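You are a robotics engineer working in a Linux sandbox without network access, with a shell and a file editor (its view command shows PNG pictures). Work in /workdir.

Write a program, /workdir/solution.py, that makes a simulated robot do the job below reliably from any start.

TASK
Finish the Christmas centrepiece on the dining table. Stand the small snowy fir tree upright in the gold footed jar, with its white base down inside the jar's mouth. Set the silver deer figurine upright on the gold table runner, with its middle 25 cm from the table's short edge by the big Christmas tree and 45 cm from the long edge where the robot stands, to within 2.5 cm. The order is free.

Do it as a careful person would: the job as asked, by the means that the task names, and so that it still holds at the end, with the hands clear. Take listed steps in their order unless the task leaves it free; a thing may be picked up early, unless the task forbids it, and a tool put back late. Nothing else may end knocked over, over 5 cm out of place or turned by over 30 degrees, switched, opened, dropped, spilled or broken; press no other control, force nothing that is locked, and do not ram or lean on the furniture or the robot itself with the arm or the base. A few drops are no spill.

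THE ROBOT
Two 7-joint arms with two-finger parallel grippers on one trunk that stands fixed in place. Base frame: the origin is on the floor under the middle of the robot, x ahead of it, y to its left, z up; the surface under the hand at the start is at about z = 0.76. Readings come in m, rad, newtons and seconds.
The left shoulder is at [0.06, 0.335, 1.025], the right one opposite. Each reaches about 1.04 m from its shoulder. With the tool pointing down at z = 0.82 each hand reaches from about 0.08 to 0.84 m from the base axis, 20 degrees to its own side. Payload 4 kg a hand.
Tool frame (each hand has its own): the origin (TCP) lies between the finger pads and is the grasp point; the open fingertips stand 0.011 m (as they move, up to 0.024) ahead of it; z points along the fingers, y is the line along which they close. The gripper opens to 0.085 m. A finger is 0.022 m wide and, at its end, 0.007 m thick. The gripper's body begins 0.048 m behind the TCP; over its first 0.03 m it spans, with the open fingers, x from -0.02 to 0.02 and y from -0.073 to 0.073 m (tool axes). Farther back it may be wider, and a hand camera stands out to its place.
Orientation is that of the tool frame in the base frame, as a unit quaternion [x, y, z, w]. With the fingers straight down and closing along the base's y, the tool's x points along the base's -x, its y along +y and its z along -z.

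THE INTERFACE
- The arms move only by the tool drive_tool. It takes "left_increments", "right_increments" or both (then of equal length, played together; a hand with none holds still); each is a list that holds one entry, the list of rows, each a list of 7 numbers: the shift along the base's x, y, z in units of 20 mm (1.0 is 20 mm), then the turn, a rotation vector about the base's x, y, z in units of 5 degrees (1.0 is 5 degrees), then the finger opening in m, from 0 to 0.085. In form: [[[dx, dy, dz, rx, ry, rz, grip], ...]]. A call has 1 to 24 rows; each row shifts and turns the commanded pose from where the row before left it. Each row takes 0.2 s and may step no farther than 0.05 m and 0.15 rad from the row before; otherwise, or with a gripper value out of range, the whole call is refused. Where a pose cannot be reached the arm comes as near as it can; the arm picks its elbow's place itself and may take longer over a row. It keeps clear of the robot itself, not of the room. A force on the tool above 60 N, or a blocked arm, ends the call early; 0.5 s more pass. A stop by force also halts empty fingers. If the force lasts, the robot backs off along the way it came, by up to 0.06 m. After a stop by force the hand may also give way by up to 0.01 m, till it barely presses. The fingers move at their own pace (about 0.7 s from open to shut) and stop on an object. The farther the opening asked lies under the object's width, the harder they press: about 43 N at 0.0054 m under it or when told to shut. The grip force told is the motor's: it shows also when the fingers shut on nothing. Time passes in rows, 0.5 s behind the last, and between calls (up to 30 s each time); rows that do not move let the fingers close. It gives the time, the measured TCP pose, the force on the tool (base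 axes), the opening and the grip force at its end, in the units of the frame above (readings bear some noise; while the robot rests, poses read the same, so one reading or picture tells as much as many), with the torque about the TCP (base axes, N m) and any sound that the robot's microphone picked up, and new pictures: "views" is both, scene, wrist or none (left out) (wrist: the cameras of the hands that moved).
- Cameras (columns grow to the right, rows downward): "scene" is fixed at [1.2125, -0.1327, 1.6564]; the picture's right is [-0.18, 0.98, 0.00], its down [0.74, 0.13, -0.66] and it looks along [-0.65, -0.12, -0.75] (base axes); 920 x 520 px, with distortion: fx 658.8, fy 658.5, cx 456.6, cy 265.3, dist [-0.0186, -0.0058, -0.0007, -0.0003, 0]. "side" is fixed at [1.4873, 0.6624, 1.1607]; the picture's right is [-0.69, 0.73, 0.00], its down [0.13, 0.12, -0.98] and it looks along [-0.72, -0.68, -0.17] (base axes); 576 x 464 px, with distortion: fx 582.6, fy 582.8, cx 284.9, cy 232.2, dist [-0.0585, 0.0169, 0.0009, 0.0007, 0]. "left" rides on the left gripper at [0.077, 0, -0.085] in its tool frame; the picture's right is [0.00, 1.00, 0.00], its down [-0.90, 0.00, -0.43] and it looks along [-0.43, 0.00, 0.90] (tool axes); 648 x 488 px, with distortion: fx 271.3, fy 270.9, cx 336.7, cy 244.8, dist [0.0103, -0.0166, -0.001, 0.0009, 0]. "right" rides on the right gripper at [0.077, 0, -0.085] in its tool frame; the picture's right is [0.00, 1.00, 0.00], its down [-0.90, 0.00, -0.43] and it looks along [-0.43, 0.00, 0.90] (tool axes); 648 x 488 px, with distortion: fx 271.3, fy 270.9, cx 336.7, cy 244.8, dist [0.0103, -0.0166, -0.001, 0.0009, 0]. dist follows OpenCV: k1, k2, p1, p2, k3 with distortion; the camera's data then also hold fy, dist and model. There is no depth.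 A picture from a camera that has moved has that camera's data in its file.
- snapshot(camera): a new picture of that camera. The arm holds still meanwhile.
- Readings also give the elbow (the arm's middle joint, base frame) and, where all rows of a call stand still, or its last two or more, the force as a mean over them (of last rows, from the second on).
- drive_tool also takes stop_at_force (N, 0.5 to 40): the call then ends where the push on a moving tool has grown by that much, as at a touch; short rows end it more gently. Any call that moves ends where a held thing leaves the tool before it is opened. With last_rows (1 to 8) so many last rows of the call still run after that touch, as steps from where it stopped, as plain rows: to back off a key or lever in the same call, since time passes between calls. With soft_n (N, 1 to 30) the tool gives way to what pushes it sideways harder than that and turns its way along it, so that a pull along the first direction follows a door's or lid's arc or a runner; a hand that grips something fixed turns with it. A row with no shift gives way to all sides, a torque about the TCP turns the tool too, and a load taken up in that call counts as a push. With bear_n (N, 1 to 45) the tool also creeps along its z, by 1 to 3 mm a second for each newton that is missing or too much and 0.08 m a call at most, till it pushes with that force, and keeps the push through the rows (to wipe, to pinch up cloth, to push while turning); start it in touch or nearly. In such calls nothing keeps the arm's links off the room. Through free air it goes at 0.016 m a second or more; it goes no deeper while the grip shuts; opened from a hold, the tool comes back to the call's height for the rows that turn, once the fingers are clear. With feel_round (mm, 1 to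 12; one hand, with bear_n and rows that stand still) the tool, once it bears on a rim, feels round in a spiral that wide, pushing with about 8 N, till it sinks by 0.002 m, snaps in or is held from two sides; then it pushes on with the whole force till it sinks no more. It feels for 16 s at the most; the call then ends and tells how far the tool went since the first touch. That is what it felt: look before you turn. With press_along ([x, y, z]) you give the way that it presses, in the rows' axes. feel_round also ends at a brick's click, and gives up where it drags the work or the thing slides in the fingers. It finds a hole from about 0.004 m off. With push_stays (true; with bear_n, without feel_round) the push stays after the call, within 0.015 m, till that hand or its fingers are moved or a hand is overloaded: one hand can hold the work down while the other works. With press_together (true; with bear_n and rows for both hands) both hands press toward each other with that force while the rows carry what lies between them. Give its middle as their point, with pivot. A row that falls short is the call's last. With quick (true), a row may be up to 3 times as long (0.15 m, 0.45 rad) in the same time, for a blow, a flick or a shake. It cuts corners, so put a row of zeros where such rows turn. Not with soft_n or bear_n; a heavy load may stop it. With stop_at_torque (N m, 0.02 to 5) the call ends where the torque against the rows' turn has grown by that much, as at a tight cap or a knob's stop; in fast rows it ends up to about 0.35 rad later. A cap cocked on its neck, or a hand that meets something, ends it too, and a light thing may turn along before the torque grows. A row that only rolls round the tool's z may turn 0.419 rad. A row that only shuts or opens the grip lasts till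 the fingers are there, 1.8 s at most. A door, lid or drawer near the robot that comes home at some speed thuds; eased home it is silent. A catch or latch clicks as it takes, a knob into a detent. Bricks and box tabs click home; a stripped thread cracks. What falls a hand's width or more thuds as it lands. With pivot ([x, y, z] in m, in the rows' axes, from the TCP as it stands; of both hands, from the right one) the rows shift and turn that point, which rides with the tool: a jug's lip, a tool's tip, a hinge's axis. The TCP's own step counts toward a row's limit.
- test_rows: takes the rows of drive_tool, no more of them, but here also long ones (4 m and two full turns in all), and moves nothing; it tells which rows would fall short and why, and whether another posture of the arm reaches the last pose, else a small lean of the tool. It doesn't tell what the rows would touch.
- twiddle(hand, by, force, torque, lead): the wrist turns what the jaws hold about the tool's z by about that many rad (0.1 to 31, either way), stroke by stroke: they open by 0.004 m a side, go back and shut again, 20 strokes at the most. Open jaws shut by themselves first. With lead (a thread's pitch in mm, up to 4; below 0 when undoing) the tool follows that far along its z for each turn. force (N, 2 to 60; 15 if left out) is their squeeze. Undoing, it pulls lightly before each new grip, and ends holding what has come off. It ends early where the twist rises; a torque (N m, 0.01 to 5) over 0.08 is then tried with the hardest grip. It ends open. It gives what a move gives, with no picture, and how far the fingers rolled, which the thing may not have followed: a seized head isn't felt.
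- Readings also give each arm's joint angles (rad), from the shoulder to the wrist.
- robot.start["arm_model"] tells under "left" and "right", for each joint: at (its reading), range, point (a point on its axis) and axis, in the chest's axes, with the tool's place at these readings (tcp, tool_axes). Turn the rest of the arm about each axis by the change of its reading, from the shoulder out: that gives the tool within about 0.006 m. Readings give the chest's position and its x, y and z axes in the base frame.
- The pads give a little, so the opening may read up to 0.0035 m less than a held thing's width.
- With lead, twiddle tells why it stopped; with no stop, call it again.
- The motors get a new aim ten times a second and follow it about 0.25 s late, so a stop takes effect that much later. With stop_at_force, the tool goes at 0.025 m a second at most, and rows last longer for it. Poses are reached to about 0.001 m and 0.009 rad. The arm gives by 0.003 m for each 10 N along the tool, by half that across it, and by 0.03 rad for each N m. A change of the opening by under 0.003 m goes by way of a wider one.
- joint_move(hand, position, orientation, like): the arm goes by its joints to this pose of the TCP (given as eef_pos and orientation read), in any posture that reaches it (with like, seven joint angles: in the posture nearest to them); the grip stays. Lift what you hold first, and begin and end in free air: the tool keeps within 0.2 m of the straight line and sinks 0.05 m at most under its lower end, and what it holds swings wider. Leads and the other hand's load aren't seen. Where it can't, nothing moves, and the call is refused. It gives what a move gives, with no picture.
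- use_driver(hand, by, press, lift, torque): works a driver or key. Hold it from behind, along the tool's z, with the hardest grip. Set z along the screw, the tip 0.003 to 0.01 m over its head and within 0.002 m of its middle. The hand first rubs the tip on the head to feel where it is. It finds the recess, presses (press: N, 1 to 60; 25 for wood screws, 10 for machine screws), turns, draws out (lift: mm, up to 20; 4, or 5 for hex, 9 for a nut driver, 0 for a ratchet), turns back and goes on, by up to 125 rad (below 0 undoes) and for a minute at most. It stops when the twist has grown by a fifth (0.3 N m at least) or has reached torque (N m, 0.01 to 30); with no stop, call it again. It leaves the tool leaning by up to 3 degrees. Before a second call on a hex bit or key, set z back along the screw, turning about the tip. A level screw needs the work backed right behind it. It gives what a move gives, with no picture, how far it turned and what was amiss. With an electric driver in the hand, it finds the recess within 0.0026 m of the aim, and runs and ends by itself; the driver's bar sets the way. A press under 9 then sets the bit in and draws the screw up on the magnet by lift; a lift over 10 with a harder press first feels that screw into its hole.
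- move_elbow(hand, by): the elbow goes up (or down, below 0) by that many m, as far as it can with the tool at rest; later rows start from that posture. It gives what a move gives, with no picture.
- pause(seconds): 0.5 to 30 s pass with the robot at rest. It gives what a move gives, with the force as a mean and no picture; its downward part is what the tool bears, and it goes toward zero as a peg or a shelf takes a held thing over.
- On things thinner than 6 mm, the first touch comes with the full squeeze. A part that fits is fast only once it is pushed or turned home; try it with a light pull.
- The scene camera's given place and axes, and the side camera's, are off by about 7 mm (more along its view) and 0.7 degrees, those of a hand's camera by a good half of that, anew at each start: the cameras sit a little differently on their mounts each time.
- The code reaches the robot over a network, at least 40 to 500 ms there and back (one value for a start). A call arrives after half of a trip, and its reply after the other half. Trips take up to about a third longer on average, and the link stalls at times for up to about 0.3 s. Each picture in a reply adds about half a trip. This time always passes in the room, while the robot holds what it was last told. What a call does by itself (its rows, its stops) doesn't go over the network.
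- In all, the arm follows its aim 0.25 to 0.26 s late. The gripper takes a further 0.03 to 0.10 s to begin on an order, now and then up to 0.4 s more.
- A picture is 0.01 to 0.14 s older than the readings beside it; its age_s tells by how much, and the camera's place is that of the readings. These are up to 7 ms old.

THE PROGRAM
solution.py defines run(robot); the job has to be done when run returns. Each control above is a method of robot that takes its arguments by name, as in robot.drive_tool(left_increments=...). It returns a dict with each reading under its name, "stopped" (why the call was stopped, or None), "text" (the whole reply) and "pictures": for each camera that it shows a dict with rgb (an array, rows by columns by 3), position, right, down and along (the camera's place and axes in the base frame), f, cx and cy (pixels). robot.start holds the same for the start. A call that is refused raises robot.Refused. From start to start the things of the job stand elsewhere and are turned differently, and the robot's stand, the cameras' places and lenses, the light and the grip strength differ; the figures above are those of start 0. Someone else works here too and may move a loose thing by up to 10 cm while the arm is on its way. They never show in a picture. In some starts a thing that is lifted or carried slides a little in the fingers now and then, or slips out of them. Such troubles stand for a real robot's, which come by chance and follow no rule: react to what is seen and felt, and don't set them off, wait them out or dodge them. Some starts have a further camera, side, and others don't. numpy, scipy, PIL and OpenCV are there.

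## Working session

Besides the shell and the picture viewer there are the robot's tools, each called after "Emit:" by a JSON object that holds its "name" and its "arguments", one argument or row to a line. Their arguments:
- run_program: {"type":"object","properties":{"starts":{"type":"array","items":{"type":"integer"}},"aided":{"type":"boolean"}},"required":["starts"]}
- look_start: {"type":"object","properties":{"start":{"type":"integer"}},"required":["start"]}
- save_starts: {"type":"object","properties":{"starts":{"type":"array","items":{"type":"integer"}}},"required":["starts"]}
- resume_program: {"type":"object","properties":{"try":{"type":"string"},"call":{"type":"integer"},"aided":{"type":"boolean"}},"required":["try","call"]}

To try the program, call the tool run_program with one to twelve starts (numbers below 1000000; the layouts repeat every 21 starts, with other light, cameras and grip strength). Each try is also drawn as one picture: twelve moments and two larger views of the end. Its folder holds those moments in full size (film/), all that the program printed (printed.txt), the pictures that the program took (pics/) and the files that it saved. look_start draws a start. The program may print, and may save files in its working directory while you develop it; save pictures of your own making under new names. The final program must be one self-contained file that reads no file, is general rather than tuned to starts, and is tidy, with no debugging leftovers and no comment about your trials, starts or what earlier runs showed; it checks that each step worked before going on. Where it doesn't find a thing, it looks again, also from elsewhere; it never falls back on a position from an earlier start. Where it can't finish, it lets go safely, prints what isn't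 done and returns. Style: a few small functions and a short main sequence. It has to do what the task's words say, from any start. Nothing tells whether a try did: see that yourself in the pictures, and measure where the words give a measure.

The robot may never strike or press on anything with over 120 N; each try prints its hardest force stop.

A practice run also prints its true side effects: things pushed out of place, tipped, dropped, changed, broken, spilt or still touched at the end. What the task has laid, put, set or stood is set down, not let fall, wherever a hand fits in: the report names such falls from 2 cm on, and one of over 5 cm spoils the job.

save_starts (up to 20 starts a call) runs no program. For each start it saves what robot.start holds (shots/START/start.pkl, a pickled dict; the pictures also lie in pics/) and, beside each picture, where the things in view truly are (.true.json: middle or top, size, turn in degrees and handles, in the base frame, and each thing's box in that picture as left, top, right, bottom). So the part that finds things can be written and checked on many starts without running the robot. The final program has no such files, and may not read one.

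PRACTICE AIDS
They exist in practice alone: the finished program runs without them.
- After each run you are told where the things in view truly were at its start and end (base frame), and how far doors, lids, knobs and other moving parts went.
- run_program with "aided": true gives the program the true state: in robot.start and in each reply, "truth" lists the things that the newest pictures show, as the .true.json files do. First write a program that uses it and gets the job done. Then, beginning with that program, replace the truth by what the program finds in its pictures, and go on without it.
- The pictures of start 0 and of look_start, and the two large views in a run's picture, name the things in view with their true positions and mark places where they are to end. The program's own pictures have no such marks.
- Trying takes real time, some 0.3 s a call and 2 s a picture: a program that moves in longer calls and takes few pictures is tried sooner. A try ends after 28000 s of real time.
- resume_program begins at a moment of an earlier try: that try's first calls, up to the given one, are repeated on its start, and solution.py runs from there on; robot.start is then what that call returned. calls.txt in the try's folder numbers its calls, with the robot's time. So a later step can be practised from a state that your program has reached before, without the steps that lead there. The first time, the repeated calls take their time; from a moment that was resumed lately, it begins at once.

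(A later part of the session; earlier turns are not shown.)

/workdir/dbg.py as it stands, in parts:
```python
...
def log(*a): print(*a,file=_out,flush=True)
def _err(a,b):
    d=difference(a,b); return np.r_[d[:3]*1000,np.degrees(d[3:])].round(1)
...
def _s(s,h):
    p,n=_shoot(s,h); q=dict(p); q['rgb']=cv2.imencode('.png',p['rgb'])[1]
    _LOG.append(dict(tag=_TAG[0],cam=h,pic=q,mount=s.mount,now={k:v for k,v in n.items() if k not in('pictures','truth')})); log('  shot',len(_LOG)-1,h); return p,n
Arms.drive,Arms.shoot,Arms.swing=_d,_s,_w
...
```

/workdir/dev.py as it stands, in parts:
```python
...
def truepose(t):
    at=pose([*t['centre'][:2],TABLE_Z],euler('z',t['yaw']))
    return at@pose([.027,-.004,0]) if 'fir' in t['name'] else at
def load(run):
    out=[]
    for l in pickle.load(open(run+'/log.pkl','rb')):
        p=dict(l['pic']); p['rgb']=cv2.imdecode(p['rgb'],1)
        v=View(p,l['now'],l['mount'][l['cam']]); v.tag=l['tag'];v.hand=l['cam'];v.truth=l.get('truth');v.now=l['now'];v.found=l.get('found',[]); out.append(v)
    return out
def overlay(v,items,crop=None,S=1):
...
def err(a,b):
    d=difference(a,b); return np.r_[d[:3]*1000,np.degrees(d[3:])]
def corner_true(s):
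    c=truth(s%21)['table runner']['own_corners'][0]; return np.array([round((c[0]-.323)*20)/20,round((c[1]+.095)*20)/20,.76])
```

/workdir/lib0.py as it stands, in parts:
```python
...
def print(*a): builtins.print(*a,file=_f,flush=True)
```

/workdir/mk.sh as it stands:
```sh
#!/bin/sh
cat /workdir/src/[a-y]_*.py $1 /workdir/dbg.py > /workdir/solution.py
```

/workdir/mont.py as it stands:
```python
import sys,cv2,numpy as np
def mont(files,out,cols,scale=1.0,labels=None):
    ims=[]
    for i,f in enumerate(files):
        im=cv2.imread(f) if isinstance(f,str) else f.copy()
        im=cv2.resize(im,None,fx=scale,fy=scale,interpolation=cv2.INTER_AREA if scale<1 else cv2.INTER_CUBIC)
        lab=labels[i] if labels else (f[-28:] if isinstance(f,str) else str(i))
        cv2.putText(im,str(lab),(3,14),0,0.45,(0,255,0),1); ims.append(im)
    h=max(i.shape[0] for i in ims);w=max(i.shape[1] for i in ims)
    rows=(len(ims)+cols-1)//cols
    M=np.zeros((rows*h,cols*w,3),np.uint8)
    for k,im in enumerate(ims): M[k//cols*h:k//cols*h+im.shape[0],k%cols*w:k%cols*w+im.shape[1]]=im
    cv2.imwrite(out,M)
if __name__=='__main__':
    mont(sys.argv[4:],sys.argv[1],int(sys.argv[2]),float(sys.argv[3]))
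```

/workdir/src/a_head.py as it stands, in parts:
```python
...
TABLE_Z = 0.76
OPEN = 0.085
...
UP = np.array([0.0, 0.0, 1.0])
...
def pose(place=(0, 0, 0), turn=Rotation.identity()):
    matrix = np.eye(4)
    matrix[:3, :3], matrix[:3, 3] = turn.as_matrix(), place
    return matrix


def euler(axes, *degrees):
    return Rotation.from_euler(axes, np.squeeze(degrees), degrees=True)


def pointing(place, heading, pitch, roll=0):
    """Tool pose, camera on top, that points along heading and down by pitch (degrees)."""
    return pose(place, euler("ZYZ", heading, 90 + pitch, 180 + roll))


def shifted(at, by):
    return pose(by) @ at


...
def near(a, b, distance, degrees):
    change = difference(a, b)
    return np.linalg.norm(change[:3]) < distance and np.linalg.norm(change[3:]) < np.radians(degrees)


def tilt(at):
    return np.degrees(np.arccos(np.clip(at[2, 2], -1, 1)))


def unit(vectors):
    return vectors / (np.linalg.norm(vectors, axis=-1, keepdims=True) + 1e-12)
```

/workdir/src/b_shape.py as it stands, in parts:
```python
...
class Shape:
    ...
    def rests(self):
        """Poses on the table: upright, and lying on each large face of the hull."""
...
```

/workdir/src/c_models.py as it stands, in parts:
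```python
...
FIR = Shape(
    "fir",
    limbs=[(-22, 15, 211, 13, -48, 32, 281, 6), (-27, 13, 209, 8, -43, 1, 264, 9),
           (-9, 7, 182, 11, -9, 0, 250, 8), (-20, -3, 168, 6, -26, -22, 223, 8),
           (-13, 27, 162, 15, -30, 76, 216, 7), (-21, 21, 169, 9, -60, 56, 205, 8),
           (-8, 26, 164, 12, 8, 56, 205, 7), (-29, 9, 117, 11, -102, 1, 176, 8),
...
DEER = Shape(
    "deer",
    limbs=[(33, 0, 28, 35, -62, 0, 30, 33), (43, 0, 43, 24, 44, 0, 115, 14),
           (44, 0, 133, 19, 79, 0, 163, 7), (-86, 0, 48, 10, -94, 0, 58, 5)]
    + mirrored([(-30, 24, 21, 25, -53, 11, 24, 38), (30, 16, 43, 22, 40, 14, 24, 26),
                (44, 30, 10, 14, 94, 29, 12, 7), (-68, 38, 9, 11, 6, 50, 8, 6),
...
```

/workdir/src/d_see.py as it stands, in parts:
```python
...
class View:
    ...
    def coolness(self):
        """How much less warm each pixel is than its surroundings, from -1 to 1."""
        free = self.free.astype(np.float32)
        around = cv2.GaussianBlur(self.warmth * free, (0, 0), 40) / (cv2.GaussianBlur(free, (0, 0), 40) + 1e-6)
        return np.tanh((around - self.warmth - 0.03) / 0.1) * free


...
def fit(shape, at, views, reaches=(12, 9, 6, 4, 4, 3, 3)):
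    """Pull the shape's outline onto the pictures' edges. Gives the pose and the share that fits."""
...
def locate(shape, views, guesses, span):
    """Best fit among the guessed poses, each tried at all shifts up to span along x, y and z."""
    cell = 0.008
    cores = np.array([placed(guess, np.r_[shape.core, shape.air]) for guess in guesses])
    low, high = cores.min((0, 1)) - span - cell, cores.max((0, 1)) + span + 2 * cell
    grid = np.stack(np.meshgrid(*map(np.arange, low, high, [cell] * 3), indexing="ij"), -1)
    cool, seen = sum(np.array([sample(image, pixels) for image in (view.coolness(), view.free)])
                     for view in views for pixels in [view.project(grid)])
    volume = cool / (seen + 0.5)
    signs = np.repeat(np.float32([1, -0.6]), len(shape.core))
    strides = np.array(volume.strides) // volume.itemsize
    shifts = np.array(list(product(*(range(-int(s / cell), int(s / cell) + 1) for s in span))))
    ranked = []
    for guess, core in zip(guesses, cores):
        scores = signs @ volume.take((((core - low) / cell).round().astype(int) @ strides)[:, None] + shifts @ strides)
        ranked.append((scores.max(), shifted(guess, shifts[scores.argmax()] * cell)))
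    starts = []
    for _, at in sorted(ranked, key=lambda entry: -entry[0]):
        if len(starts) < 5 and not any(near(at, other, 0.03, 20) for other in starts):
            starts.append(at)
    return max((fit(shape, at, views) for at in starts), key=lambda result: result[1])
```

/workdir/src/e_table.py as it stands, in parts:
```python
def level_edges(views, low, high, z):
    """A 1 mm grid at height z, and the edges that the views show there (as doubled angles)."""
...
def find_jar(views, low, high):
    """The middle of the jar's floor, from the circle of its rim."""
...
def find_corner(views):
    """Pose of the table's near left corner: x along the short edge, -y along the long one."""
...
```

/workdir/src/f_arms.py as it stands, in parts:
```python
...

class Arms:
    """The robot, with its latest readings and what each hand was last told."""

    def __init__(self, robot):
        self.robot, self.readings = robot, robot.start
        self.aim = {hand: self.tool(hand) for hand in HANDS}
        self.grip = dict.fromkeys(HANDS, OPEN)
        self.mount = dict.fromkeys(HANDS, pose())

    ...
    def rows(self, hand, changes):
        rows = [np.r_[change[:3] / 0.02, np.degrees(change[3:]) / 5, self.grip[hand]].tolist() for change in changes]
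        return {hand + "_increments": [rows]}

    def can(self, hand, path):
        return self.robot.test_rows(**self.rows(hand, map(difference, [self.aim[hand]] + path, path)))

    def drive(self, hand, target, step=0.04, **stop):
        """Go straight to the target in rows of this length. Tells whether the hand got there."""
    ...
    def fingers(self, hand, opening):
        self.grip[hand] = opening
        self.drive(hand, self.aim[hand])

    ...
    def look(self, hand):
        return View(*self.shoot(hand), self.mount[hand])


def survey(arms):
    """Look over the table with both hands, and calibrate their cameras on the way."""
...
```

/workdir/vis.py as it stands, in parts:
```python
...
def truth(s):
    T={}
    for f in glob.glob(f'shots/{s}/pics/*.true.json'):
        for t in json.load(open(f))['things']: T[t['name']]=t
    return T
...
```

```bash
cd /workdir && python - <<'EOF'
s=open('src/d_see.py').read()
s=s.replace('''        if len(starts) < 5 and not any(near(at, other, 0.03, 20) for other in starts):
            starts.append(at)
''','''        rivals = [other for other in starts if near(at, other, 0.2, 181)]
        if len(starts) < 8 and len(rivals) < 3 and not any(near(at, other, 0.03, 20) for other in rivals):
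            starts.append(at)
    locate.dbg = ranked, starts
''')
open('src/d_see.py','w').write(s)
s=open('src/f_arms.py').read()
s=s.replace('''        return self.robot.test_rows(**self.rows(hand, map(difference, [self.aim[hand]] + path, path)))
''','''        reply = self.robot.test_rows(**self.rows(hand, map(difference, [self.aim[hand]] + path, path)))
        return "every row is in reach" in reply["text"]
''')
open('src/f_arms.py','w').write(s)
EOF
cat > t11.py <<'EOF'
from dev import *
D=pickle.load(open('D.pkl','rb'))
D={s:[v for v in V if v.tag=='survey'] for s,V in D.items() if s!=2}
for r in glob.glob('runs/010_*'): D[int(r.split('start')[1])]=load(r)
def second(h):
    h=h.copy();i=h.argmax();m=h[i];h[max(i-5,0):i+6]=0;return round(m),round(h.max())
for s,S in D.items():
    T=truth(s)
    if len(sys.argv)>1:
        c=find_corner(S);j=find_jar(S,(.5,-.5),(1.05,.25));ct=corner_true(s)
        sc=find_jar.score.copy();i=np.unravel_index(sc.argmax(),sc.shape);m=sc.max();sc[i[0]-12:i[0]+12,i[1]-12:i[1]+12]=0
        print(s,err(pose(ct),c),round(find_corner.dbg[0]),second(find_corner.dbg[1]),second(find_corner.dbg[2]),(j-ct-[.49,-.548,.043])*1000,round(m,2),round(sc.max(),2))
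    for sh,n in((FIR,'small snowy fir tree'),(DEER,'deer figurine')):
        t0=time.time(); G=[shifted(g,[.55,0,0]) for g in sh.rests()]
        at,q=locate(sh,S,G,np.array([.35,.45,0])); tp=truepose(T[n]); R,st=locate.dbg
        print('  ',s,sh.name,len(G),err(tp,at),round(q,2),round(time.time()-t0,1),[int(near(a,tp,.03,20)) for a in st],round(max([x for x,a in R if near(a,tp,.03,20)],default=0),1),round(max(x for x,a in R if not near(a,tp,.03,30)),1))
EOF
python t11.py 1
```

```text
4 [ 0.5 -1.5  0.   0.   0.  -0. ] 572 (552, 169) (594, 203) [-0.6  1.   0. ] 0.42 0.13
   4 fir 570 [-0.1 -0.3 -0.6 -0.2  0.1  0.1] 0.72 13.3 [1, 0, 0, 0, 0, 0, 0, 0] 44.6 39.5
   4 deer 360 [-0.4  0.9  0.7  0.2  0.1  0.1] 0.96 8.5 [1, 0, 0, 0, 0, 0, 0, 0] 36.6 26.6
9 [-0.7 -4.5  0.   0.   0.   0.2] 528 (452, 116) (618, 205) [0.6 0.3 0. ] 0.42 0.13
   9 fir 570 [-1.4 -1.7 -0.3 -0.   0.5  0.1] 0.68 11.1 [0, 1, 0, 0, 0, 0, 0, 0] 39.3 39.6
   9 deer 360 [ 0.1 -0.3 -0.6 -0.2 -0.1  0.1] 0.95 7.3 [1, 0, 0, 0, 0, 0, 0, 0] 30.7 23.5
15 [ 0.5 -3.5  0.   0.   0.  -0. ] 492 (541, 154) (447, 207) [ 0.  -0.4  0. ] 0.41 0.12
   15 fir 570 [-0.1 -1.7 -0.4 -0.2 -0.   0.2] 0.83 13.7 [1, 0, 0, 0, 0, 0, 0, 0] 59.1 45.3
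   15 deer 360 [ 0.4 -0.5 -0.3  0.  -0.  -0. ] 0.93 8.3 [0, 0, 1, 0, 0, 0, 0, 0] 25.8 26.7
17 [ 0.5 -1.5  0.   0.   0.  -0. ] 538 (493, 165) (587, 189) [-1.1  0.2  0. ] 0.32 0.1
   17 fir 570 [-0.8 -0.4  0.  -0.2  0.3 -0. ] 0.88 12.1 [1, 0, 0, 0, 0, 0, 0, 0] 66.4 49.0
   17 deer 360 [ 0.   0.7  0.3  0.5 -0.2 -0.1] 0.93 7.7 [1, 0, 0, 0, 0, 0, 0, 0] 33.7 25.9
7 [ 0.5 -1.5  0.   0.   0.  -0. ] 500 (499, 175) (502, 176) [-0.1  0.7  0. ] 0.4 0.12
   7 fir 570 [ 0.5 -2.9 -0.  -0.8  0.   0.3] 0.82 13.9 [1, 0, 0, 0, 0, 1, 0, 0] 52.6 40.2
   7 deer 360 [ 0.   0.9  0.5  0.1 -0.2 -0.2] 0.91 9.4 [0, 0, 1, 0, 0, 0, 0, 0] 26.9 27.8
6 [ 0.5 -1.5  0.   0.   0.  -0. ] 253 (127, 113) (506, 227) [0.4 0.5 0. ] 0.44 0.13
   6 fir 570 [0.4 0.4 0.4 0.5 0.1 0.3] 0.76 12.1 [0, 0, 0, 1, 0, 0, 0, 0] 33.1 39.4
   6 deer 360 [ 0.   0.6 -0.4  0.1 -0.1  0.1] 0.9 6.9 [1, 0, 0, 0, 0, 0, 0, 0] 22.3 21.0
10 [ 0.5 -1.5  0.   0.   0.  -0. ] 477 (408, 169) (558, 204) [0.4 0.9 0. ] 0.41 0.12
   10 fir 570 [ 0.6  0.9  1.   0.2 -0.3  0. ] 0.72 14.6 [1, 0, 0, 0, 0, 0, 0, 0] 48.9 39.7
   10 deer 360 [ 0.2  0.7  0.2  0.3 -0.2 -0.1] 0.9 9.1 [1, 0, 0, 1, 0, 0, 0, 0] 30.4 22.3
3 [-0.7 -4.5  0.   0.   0.   0.2] 497 (428, 142) (577, 222) [ 0.7 -0.2  0. ] 0.37 0.11
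   3 fir 570 [ 0.7 -3.4  0.3 -0.6  0.   0.2] 0.88 14.2 [1, 0, 1, 0, 0, 0, 0, 0] 59.6 46.8
   3 deer 360 [ 0.1 -0.2 -0.6 -0.1 -0.1  0.1] 0.91 8.7 [1, 0, 0, 0, 0, 0, 0, 0] 24.7 24.7
0 [ 0.5 -1.5  0.   0.   0.  -0. ] 586 (541, 162) (634, 208) [-0.7  0.4  0. ] 0.32 0.11
   0 fir 570 [-0.3 -1.4 -1.1 -0.2  0.2  0.1] 0.85 12.1 [1, 0, 1, 0, 0, 0, 0, 0] 57.3 44.9
   0 deer 360 [-0.1  0.5 -0.7  0.5  0.2  0.1] 0.9 9.3 [1, 0, 0, 0, 0, 0, 0, 0] 33.3 25.3
8 [ 0.5 -1.5  0.   0.   0.  -0. ] 333 (214, 138) (519, 217) [0.1 0.4 0. ] 0.45 0.13
   8 fir 570 [-0.7  1.1  0.6  0.4 -0.1  0.3] 0.79 13.0 [1, 0, 0, 0, 0, 0, 0, 0] 48.6 39.9
   8 deer 360 [-0.6  0.3 -0.3 -0.  -0.1 -0.1] 0.95 8.4 [1, 0, 0, 0, 0, 0, 0, 0] 27.7 25.5
11 [ 0.5 -1.5  0.   0.   0.  -0. ] 510 (458, 118) (567, 209) [-0.5  0.5  0. ] 0.4 0.13
   11 fir 570 [-1.  -2.8  1.  -0.7  0.4 -0.3] 0.78 12.8 [1, 0, 0, 0, 0, 0, 0, 0] 45.1 40.2
   11 deer 360 [-0.7 -0.2  0.2  0.2 -0.1 -0.1] 0.84 8.1 [1, 0, 0, 0, 0, 0, 0, 0] 30.4 22.3
1 [ 0.5  0.5  0.   0.   0.  -0. ] 371 (231, 168) (597, 223) [0.2 1.1 0. ] 0.44 0.15
   1 fir 570 [ 0.  -2.9  0.9 -0.8  0.1  0.3] 0.75 13.9 [1, 0, 0, 0, 0, 0, 0, 0] 43.1 42.1
   1 deer 360 [-0.6  0.8  1.  -0.1  0.   0.1] 0.91 8.6 [0, 0, 0, 0, 0, 0, 0, 1] 18.3 24.3
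```

```bash
cd /workdir && python -c "
from dev import *
S=load('runs/010_start6')
g,f=level_edges(S,(.1,-.6),(1.2,.7),.76); e=cv2.resize((np.dstack([f.real,abs(f.imag),-f.real])*900).clip(0,255).astype(np.uint8),(648,488),interpolation=cv2.INTER_AREA)
S1=load('runs/010_start1')
mont([v.rgb[...,::-1] for v in S]+[e,S1[0].rgb[...,::-1]]+[cv2.cvtColor((v.coolness()*127+128).astype(np.uint8),8) for v in S1[:4]],'v/a.png',4,.65)"
```

```text
(no output)
```

View /workdir/v/a.png

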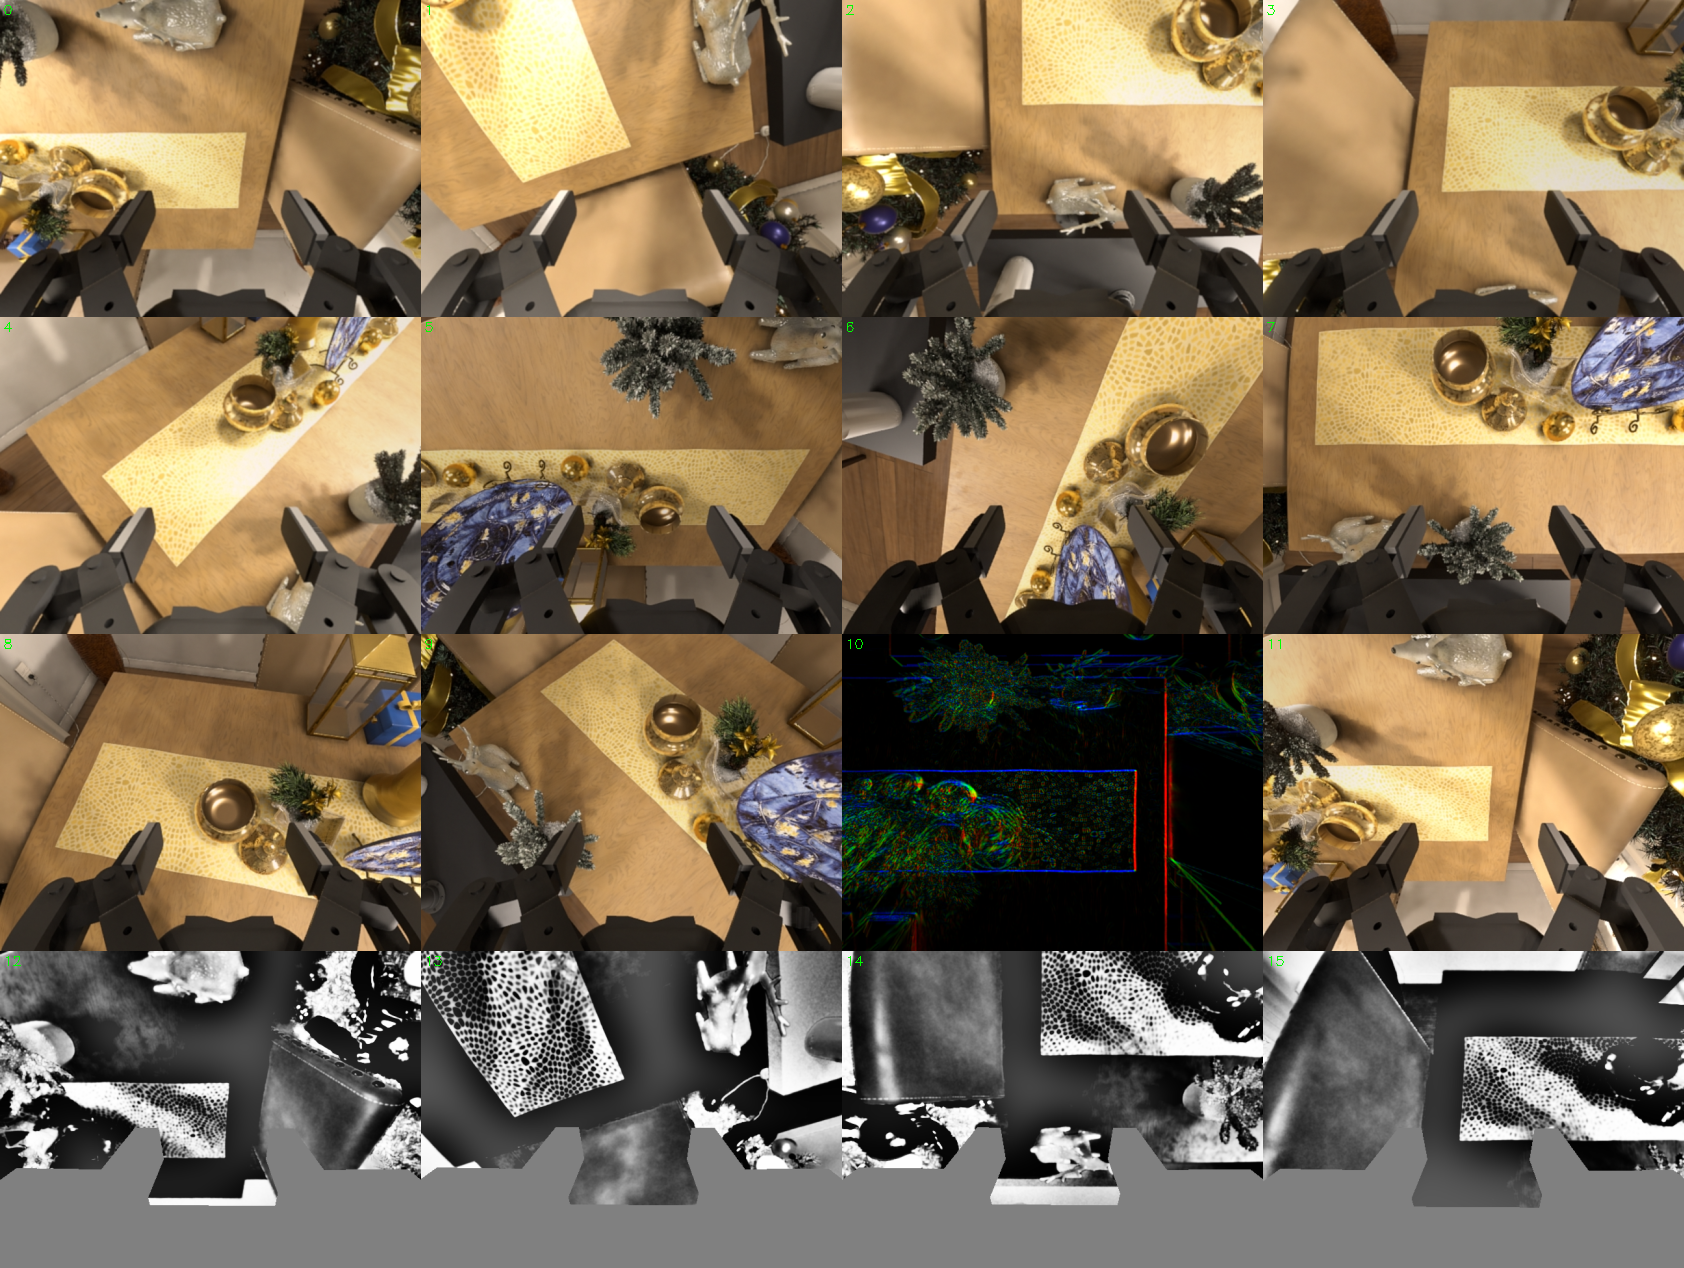

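```bash
cd /workdir && python - <<'EOF'
s=open('src/f_arms.py').read()
a=s.index('TOUR =');b=s.index('class Arms')
s=s[:a]+'''TOUR = {"left": [pointing((0.42, 0.22, 1.17), 0, 90, 180), pointing((0.33, 0.2, 1.17), -90, 85),
                 pointing((0.34, 0.13, 1.17), -50, 55), pointing((0.5, 0.2, 1.15), 0, 45),
                 pointing((0.5, 0.2, 1.17), -45, 55)],
        "right": [pointing((0.42, -0.2, 1.17), 0, 90, 180), pointing((0.33, -0.25, 1.17), 90, 65),
                  pointing((0.34, -0.12, 1.17), 10, 55), pointing((0.62, -0.15, 1.17), 10, 45),
                  pointing((0.45, -0.3, 1.17), 45, 55)]}
WRIST_POSTS = {"left": [(0.35, 0.33, 1.3), (0.62, 0.33, 1.3)], "right": [(0.3, -0.5, 1.35), (0.5, -0.5, 1.35)]}


'''+s[b:]
open('src/f_arms.py','w').write(s)
s=open('src/a_head.py').read()
s=s.replace('''def unit(''','''def azimuth(vector):
    return np.degrees(np.arctan2(vector[1], vector[0]))


def backed(tool, by=0.12):
    return tool @ pose(-by * UP)


def raised(at, z):
    return shifted(at, UP * max(z - at[2, 3], 0))


def unit(''')
open('src/a_head.py','w').write(s)
s=open('dbg.py').read()
s=s.replace("mount=s.mount,","mount=s.mount,truth=s.robot.pause(seconds=.5).get('truth') if 'truth' in s.robot.start else None,")
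open('dbg.py','w').write(s)
EOF
cat > src/g_track.py <<'EOF'
def watch(arms, hand, at, post):
    """Turn this hand's camera on a thing, with the wrist at one of its posts."""
    spot = at[:3, 3] + 0.2 * UP
    line = spot - WRIST_POSTS[hand][post]
    tool = pointing(spot, azimuth(line), np.degrees(np.arcsin(-unit(line)[2])))
    arms.drive(hand, backed(tool, max(np.linalg.norm(line) - 0.3, 0.25)))
    return arms.look(hand)


def looks(arms, hand, at, posts):
    return [watch(arms, OTHER[hand], at, post) for post in posts] + [arms.look(hand)]


OTHER = {"left": "right", "right": "left"}


def in_fingers(tool, at):
    """Poses into which a thing may have swung and twisted between the fingers."""
    centre = pose(tool[:3, 3])
    return [centre @ pose(turn=Rotation.from_rotvec(swing * tool[:3, 1] + lean * np.cross(tool[:3, 1], at[:3, 2]), degrees=True)
                          * Rotation.from_rotvec(twist * at[:3, 2], degrees=True)) @ np.linalg.inv(centre) @ at
            for swing, lean, twist in product(range(-60, 61, 10), (-12, 0, 12), range(-60, 61, 15))]


EOF
cat > p4.py <<'EOF'
def run(robot):
    arms=Arms(robot); views=survey(arms); _TAG[0]='fir'
    at,q=locate(FIR,views,[shifted(g,[.5,-.1,0]) for g in FIR.rests()[:30]],np.array([.25,.3,0]))
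    def tr():
        t=[t for t in _LOG[-1]['truth'] if 'fir' in t['name']]; return (t[0]['yaw'],t[0]['tilt']) if t else None
    Z={0:.245,2:.232,3:.218,7:.205}[{(.55,-.2):0,(.55,-.15):2,(.5,-.2):3,(.5,-.1):7}[tuple(np.round(at[:2,3]*20)/20)]]
    rels=list(range(80,441,20)); C=np.array([-.027,.010,Z])
    for rel in rels[:-1]:
        grasp=pointing(C,rel,42); tool=at@grasp
        arms.drive('right',backed(tool))
        at,q=locate(FIR,looks(arms,'right',at,[0]),[at@pose(turn=euler('z',a)) for a in range(-36,37,12)],np.array([.12,.12,0])); tool=at@grasp
        arms.drive('right',backed(tool))
        ok=arms.drive('right',tool,.01)
        a1,q1=fit(FIR,at,looks(arms,'right',at,[0]))
        arms.fingers('right',0); arms.drive('right',shifted(tool,.03*UP),.01); gap=arms.readings['right_finger_gap']
        e=shifted(at,.03*UP); a2,q2=locate(FIR,looks(arms,'right',at,[0]),in_fingers(arms.aim['right'],e),np.array([.017]*3)); t2=tr()
        goal=pose([.5,-.17,TABLE_Z],euler('z',20-rel-20)); hold=np.linalg.inv(a2)@arms.aim['right']
        arms.drive('right',shifted(goal,.15*UP)@hold,.02);arms.drive('right',shifted(goal,.02*UP)@hold,.02)
        e3=shifted(goal,.02*UP); a3,q3=locate(FIR,looks(arms,'right',goal,[0]),in_fingers(arms.aim['right'],e3),np.array([.017]*3)); hold=np.linalg.inv(a3)@arms.aim['right']
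        log('##',Z,rel,'push',np.linalg.norm(_err(at,a1)[:3]).round(0),np.linalg.norm(_err(at,a1)[3:]).round(0),'gap',gap,arms.readings['right_finger_gap'],'tilt %.0f dyaw %.0f'%(tilt(a2),_err(e,a2)[5]),'true tilt',t2 and t2[1],'carry',_err(e3,a3).round(0),'q',np.round([q,q1,q2,q3],2),arms.readings['right_grip_force'])
        arms.drive('right',e3@hold,.01)
        arms.drive('right',shifted(goal,-.003*UP)@hold,.002,stop_at_force=3)
        arms.fingers('right',OPEN); arms.drive('right',backed(arms.aim['right']),.01)
        at,q=locate(FIR,looks(arms,'right',goal,[0]),[shifted(g,[.5,-.17,0]) for g in FIR.rests()],np.array([.1,.1,0]))
        log('### after',_err(goal,at).round(0))
        if tilt(at)>10: log('## fell'); break
EOF
./mk.sh p4.py
```

```text
(no output)
```

Emit:
{"name": "run_program", "arguments": {
  "starts": [0,2,3,7],
  "aided": true
}}

```text
start 0: the program ran to its end; ended at 215 s after 182 calls; force stops 0; side effects: none; picture: runs/011_start0/film.png
truly, at the start (base frame, m): small snowy fir tree middle [0.553, -0.172, 0.905], turned -90.0 degrees; jar top [0.84, -0.198, 0.803], turned -90.0 degrees; deer figurine middle [0.418, 0.036, 0.844], turned -90.0 degrees; table runner middle [0.846, -0.663, 0.761], its own corners [[0.673, 0.255, 0.761], [0.672, -1.577, 0.761], [1.017, -1.579, 0.761], [1.017, 0.252, 0.761]], 100% lying open; glitter bauble middle [0.496, 0.463, 1.035], turned -11.0 degrees; hammered ball ornament middle [0.716, -0.447, 0.798], turned -120.0 degrees; jar lid middle [0.77, -0.307, 0.816], turned -50.0 degrees
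truly, at the end (base frame, m): small snowy fir tree middle [0.668, -0.207, 0.864], turned -119.0 degrees; jar top [0.84, -0.198, 0.803], turned -90.0 degrees; deer figurine middle [0.418, 0.036, 0.844], turned -90.0 degrees; table runner middle [0.846, -0.663, 0.761], its own corners [[0.673, 0.255, 0.761], [0.672, -1.577, 0.761], [1.017, -1.579, 0.761], [1.017, 0.252, 0.761]], 100% lying open

start 2: the program ran to its end; ended at 439 s after 320 calls; force stops 0; side effects: none; picture: runs/011_start2/film.png
truly, at the start (base frame, m): small snowy fir tree middle [0.553, -0.122, 0.905], turned -90.0 degrees; deer figurine middle [0.469, 0.164, 0.844], turned -90.0 degrees; table runner middle [0.846, -0.613, 0.761], its own corners [[0.673, 0.305, 0.761], [0.672, -1.527, 0.761], [1.017, -1.529, 0.761], [1.017, 0.302, 0.761]], 100% lying open; glitter bauble middle [0.496, 0.513, 1.035], turned -11.0 degrees; hammered ball ornament middle [0.716, -0.397, 0.798], turned -120.0 degrees; jar lid middle [0.77, -0.257, 0.816], turned -50.0 degrees; pine sprig middle [0.881, -0.303, 0.913], turned -115.0 degrees; footed jar middle [0.84, -0.148, 0.829], turned -90.0 degrees; tuft of snow batting middle [0.866, -0.332, 0.823]; bauble middle [0.394, 0.611, 0.912], turned -28.0 degrees; toy sleigh middle [0.857, -0.349, 0.831], turned -115.0 degrees
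truly, at the end (base frame, m): small snowy fir tree middle [0.638, -0.295, 0.824], turned 65.0 degrees; deer figurine middle [0.469, 0.164, 0.844], turned -90.0 degrees; table runner middle [0.846, -0.613, 0.761], its own corners [[0.673, 0.305, 0.761], [0.672, -1.527, 0.761], [1.017, -1.529, 0.761], [1.017, 0.302, 0.761]], 100% lying open; glitter bauble middle [0.496, 0.513, 1.035], turned -11.0 degrees

start 3: the program ran to its end; ended at 507 s after 412 calls; force stops 0; side effects: none; picture: runs/011_start3/film.png
truly, at the start (base frame, m): small snowy fir tree middle [0.503, -0.172, 0.905], turned -90.0 degrees; jar top [0.79, -0.198, 0.803], turned -90.0 degrees; deer figurine middle [0.355, 0.128, 0.844], turned -90.0 degrees; table runner middle [0.796, -0.663, 0.761], its own corners [[0.623, 0.255, 0.761], [0.622, -1.577, 0.761], [0.967, -1.579, 0.761], [0.967, 0.252, 0.761]], 100% lying open; glitter bauble middle [0.446, 0.463, 1.035], turned -11.0 degrees; bauble middle [0.344, 0.561, 0.912], turned -28.0 degrees; jar lid middle [0.72, -0.307, 0.816], turned -50.0 degrees; footed jar middle [0.79, -0.198, 0.829], turned -90.0 degrees
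truly, at the end (base frame, m): small snowy fir tree middle [0.583, -0.311, 0.847], turned 174.0 degrees; jar top [0.79, -0.198, 0.803], turned -90.0 degrees; deer figurine middle [0.355, 0.128, 0.844], turned -90.0 degrees; table runner middle [0.796, -0.663, 0.761], its own corners [[0.623, 0.255, 0.761], [0.622, -1.577, 0.761], [0.967, -1.579, 0.761], [0.967, 0.252, 0.761]], 100% lying open; hammered ball ornament middle [0.666, -0.447, 0.798], turned -120.0 degrees; jar lid middle [0.721, -0.308, 0.816], turned -50.0 degrees; glitter bauble middle [0.446, 0.463, 1.035], turned -11.0 degrees; pine sprig middle [0.831, -0.353, 0.913], turned -115.0 degrees; footed jar middle [0.79, -0.198, 0.829], turned -90.0 degrees

start 7: the program ran to its end; ended at 146 s after 90 calls; force stops 0; side effects: none; picture: runs/011_start7/film.png
truly, at the start (base frame, m): small snowy fir tree middle [0.503, -0.072, 0.905], turned -90.0 degrees; jar top [0.79, -0.098, 0.803], turned -90.0 degrees; deer figurine middle [0.348, 0.153, 0.844], turned -90.0 degrees; table runner middle [0.796, -0.563, 0.761], its own corners [[0.623, 0.355, 0.761], [0.622, -1.477, 0.761], [0.967, -1.479, 0.761], [0.967, 0.352, 0.761]], 100% lying open; glitter bauble middle [0.446, 0.563, 1.035], turned -11.0 degrees; jar lid middle [0.72, -0.207, 0.816], turned -50.0 degrees; pine sprig middle [0.831, -0.253, 0.913], turned -115.0 degrees; hammered ball ornament middle [0.666, -0.347, 0.798], turned -120.0 degrees; footed jar middle [0.79, -0.098, 0.829], turned -90.0 degrees; tuft of snow batting middle [0.816, -0.282, 0.823]; toy sleigh middle [0.807, -0.299, 0.831], turned -115.0 degrees; bauble middle [0.344, 0.661, 0.912], turned -28.0 degrees; marbled platter middle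 [0.754, -0.509, 0.986], turned -87.0 degrees
truly, at the end (base frame, m): small snowy fir tree middle [0.478, 0.067, 0.824], turned -136.0 degrees; jar top [0.79, -0.098, 0.803], turned -90.0 degrees; deer figurine middle [0.348, 0.153, 0.844], turned -90.0 degrees; table runner middle [0.796, -0.563, 0.761], its own corners [[0.623, 0.355, 0.761], [0.622, -1.477, 0.761], [0.967, -1.479, 0.761], [0.967, 0.352, 0.761]], 100% lying open; hammered ball ornament middle [0.666, -0.347, 0.798], turned -120.0 degrees; jar lid middle [0.72, -0.207, 0.816], turned -50.0 degrees
```

```bash
cd /workdir && for s in 0 2 3 7; do echo start $s; grep -E "^##|FAIL" runs/011_start$s/out.txt | cut -c1-170; done
```

```text
start 0
## 0.245 80 push 3.0 1.0 gap 0.0476 0.0473 tilt 1 dyaw -3 true tilt 2 carry [0. 1. 1. 0. 0. 1.] q [0.85 0.86 0.86 0.82] 40.2
  98 right [ 0.505 -0.142  1.002] hd 2 p 43 FAIL stopped in row 11 (right hand): the force on the tool changed by as much as was asked; the commanded pose now lies on the
### after [-2. 21. -2.  0.  0.  7.]
## 0.245 100 push 1.0 0.0 gap 0.0471 0.0468 tilt 5 dyaw 1 true tilt 5 carry [ 1.  4. -1.  1. -1. -4.] q [0.87 0.89 0.85 0.89] 35.7
### after [-3.  4. -1.  0.  1. -0.]
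  191 right [ 0.515 -0.147  1.163] hd -3 p 56 FAIL stopped in row 7 (right hand): the held thing left the tool; the commanded pose is now the measured one [-0.1  0.8 -2.7
## 0.245 120 push 7.0 2.0 gap 0.0299 0.0 tilt 22 dyaw -20 true tilt 21 carry [101.  -3.  -4.  -4. -17.   9.] q [0.79 0.86 0.87 0.36] 33.1
### after [53. 27. 42. 44. 50.  2.]
## fell
start 2
## 0.232 80 push 2.0 1.0 gap 0.0457 0.0447 tilt 8 dyaw -5 true tilt 10 carry [-2. 24. -3.  6. -0. -4.] q [0.8  0.77 0.66 0.81] 24.7
  116 right [ 0.506 -0.141  1.008] hd -4 p 41 FAIL stopped in row 12 (right hand): the force on the tool changed by as much as was asked; the commanded pose now lies on t
### after [ 1.  0. -1.  0.  0.  0.]
## 0.232 100 push 1.0 0.0 gap 0.0449 0.0433 tilt 16 dyaw 14 true tilt 6 carry [ 34.  59.  12.  15. -15.  -2.] q [0.86 0.86 0.49 0.88] 21.6
  180 right [ 0.516 -0.149  0.983] hd -19 p 40 FAIL stopped in row 12 (right hand): the force on the tool changed by as much as was asked; the commanded pose now lies on 
### after [-2.  3. -0.  0.  0. -1.]
## 0.232 120 push 5.0 2.0 gap 0.0357 0.0357 tilt 10 dyaw -8 true tilt 11 carry [ 3.  0.  2.  1. -1. -0.] q [0.82 0.86 0.8  0.83] 21.2
  240 right [ 0.521 -0.149  0.986] hd -3 p 44 FAIL stopped in row 11 (right hand): the force on the tool changed by as much as was asked; the commanded pose now lies on t
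### after [ 4.  8.  1.  1.  1. -4.]
## 0.232 140 push 3.0 1.0 gap 0.0293 0.0285 tilt 2 dyaw -1 true tilt 2 carry [23. 18. -4.  5. -5.  1.] q [0.86 0.87 0.8  0.88] 26.7
  301 right [ 0.524 -0.156  0.991] hd -6 p 47 FAIL stopped in row 12 (right hand): the force on the tool changed by as much as was asked; the commanded pose now lies on t
### after [-1. 10.  0.  1.  2. -9.]
## 0.232 160 push 4.0 1.0 gap 0.0291 0.0288 tilt 20 dyaw 17 true tilt 20 carry [-0. -0.  1.  1. -1.  0.] q [0.81 0.81 0.82 0.87] 27.0
  361 right [ 0.532 -0.166  0.995] hd -36 p 58 FAIL stopped in row 12 (right hand): the force on the tool changed by as much as was asked; the commanded pose now lies on 
### after [-0.  3.  1.  1.  0. -0.]
## 0.232 180 push 3.0 1.0 gap 0.0558 0.0558 tilt 11 dyaw -0 true tilt 2 carry [ 65. -75.  -6. -22. -10.  40.] q [0.85 0.79 0.58 0.34] 24.9
### after [ 83.   9.  41.  27.  73. -72.]
## fell
start 3
## 0.218 80 push 3.0 1.0 gap 0.0417 0.0417 tilt 3 dyaw 1 true tilt 3 carry [ 3.  2. -0.  0. -1.  1.] q [0.87 0.87 0.88 0.85] 26.5
  101 right [ 0.504 -0.145  0.973] hd -4 p 42 FAIL stopped in row 12 (right hand): the force on the tool changed by as much as was asked; the commanded pose now lies on t
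### after [-2.  2. -1.  1.  0. -0.]
## 0.218 100 push 1.0 0.0 gap 0.0387 0.0387 tilt 12 dyaw 27 true tilt 17 carry [  5.   7.  12.   4.  -2. -23.] q [0.86 0.89 0.59 0.85] 28.5
  158 right [ 0.512 -0.154  0.97 ] hd -16 p 36 FAIL stopped in row 12 (right hand): the force on the tool changed by as much as was asked; the commanded pose now lies on 
### after [ 0.  3. -2.  1.  0. -1.]
## 0.218 120 push 7.0 2.0 gap 0.0397 0.0397 tilt 15 dyaw 17 true tilt 15 carry [ 1. -0. -0.  0. -0. -0.] q [0.85 0.9  0.85 0.9 ] 27.4
  214 right [ 0.514 -0.156  0.979] hd -32 p 43 FAIL stopped in row 12 (right hand): the force on the tool changed by as much as was asked; the commanded pose now lies on 
### after [-1.  2. -1.  1.  0.  0.]
## 0.218 140 push 5.0 1.0 gap 0.0392 0.0392 tilt 16 dyaw 40 true tilt 17 carry [ 2. -1. -2.  0. -0. -0.] q [0.84 0.91 0.86 0.82] 28.6
  275 right [ 0.517 -0.161  0.973] hd -51 p 34 FAIL None [ 0.6 -1.6 12.9  0.1  0.3 -0.1] F [-0.3, 0.0, -1.5] gap 0.0392 q [-2.  -0.7 -2.6  1.7  0.8  1.1 -1.8] {'stop_at_f
  278 right [ 0.457 -0.085  1.053] hd -52 p 34 FAIL None [ 49.4 -63.  -53.9   0.1   0.    0.1] F [0.7, -0.2, -0.3] gap 0.0854 q [-1.9 -0.6 -2.6  1.7  0.7  1.1 -1.7]  
### after [ 6.  3. -1.  0.  0.  0.]
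## 0.218 160 push 5.0 1.0 gap 0.053 0.0527 tilt 13 dyaw -14 true tilt 2 carry [10. 18. 20. 10. -1. 14.] q [0.86 0.92 0.57 0.57] 27.2
  330 right [ 0.533 -0.18   0.965] hd 1 p 50 FAIL stopped in row 7 (right hand): the force on the tool changed by as much as was asked; the commanded pose now lies on the
### after [-3. -2.  0. -0.  0. -5.]
## 0.218 180 push 5.0 1.0 gap 0.0553 0.0553 tilt 3 dyaw 2 true tilt 3 carry [ 4.  2. 12. -1. -1.  1.] q [0.86 0.83 0.74 0.56] 28.4
  382 right [ 0.523 -0.176  0.958] hd -6 p 43 FAIL stopped in row 4 (right hand): the force on the tool changed by as much as was asked; the commanded pose now lies on th
### after [-2. -7.  1.  1.  2. -3.]
  416 right [ 0.53  -0.191  1.009] hd 18 p 43 FAIL stopped in row 3 (right hand): the held thing left the tool; the commanded pose is now the measured one [  1.    0.4 -1
## 0.218 200 push 4.0 1.0 gap 0.0339 0.0339 tilt 6 dyaw 5 true tilt 6 carry [-3.  3.  2.  3.  1.  3.] q [0.87 0.87 0.61 0.85] 29.3
  440 right [ 0.498 -0.181  0.988] hd -12 p 47 FAIL stopped in row 12 (right hand): the force on the tool changed by as much as was asked; the commanded pose now lies on 
### after [-3.  3.  1.  1.  1.  1.]
## 0.218 220 push 5.0 1.0 gap 0.0437 0.0432 tilt 9 dyaw -13 true tilt 4 carry [ 10. -11. -15.  -8.  -5.  -5.] q [0.89 0.8  0.59 0.58] 27.9
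### after [ 17. -21.  34.  58.  15.  14.]
## fell
start 7
  116 right [ 0.496 -0.154  0.991] hd 11 p 25 FAIL None [ 0.  -1.1 30.2  0.2 -0.1  0.1] F [0.5, -0.5, -0.5] gap 0.0358 q [-1.7 -1.3 -1.   2.5 -2.1  1.4  1.6]  
## 0.205 80 push 4.0 1.0 gap 0.0362 0.0358 tilt 20 dyaw -17 true tilt 4 carry [ 61. -40.  22. -12. -11.  15.] q [0.82 0.74 0.31 0.43] 39.9
### after [-14.  91.  42. -67. -27. -22.]
## fell
```

```bash
cd /workdir && cat > t12.py <<'EOF'
from dev import *
ims=[];lab=[];cases=[]
for s in(2,3,7):
    V=load(f'runs/011_start{s}')
    for i,v in enumerate(V):
        for name,n,(at,q) in v.found:
            if q<.65 and n<4:
                for u in V[i-n+1:i+1]: ims.append(overlay(u,[(FIR,at)])); lab.append(f'{s} {i} {q:.2f}')
    del V
print(lab[::2])
k=[0,1,2,3,4,5,8,9,10,11,16,17,-6,-5,-4,-3]
mont([ims[i] for i in k],'v/a.png',4,.72,labels=[lab[i] for i in k])
EOF
python t12.py
```

```text
['2 25 0.49', '2 65 0.58', '2 67 0.34', '3 25 0.59', '3 55 0.57', '3 57 0.57', '3 67 0.56', '3 75 0.61', '3 85 0.59', '3 87 0.58', '7 15 0.31', '7 17 0.43']
```

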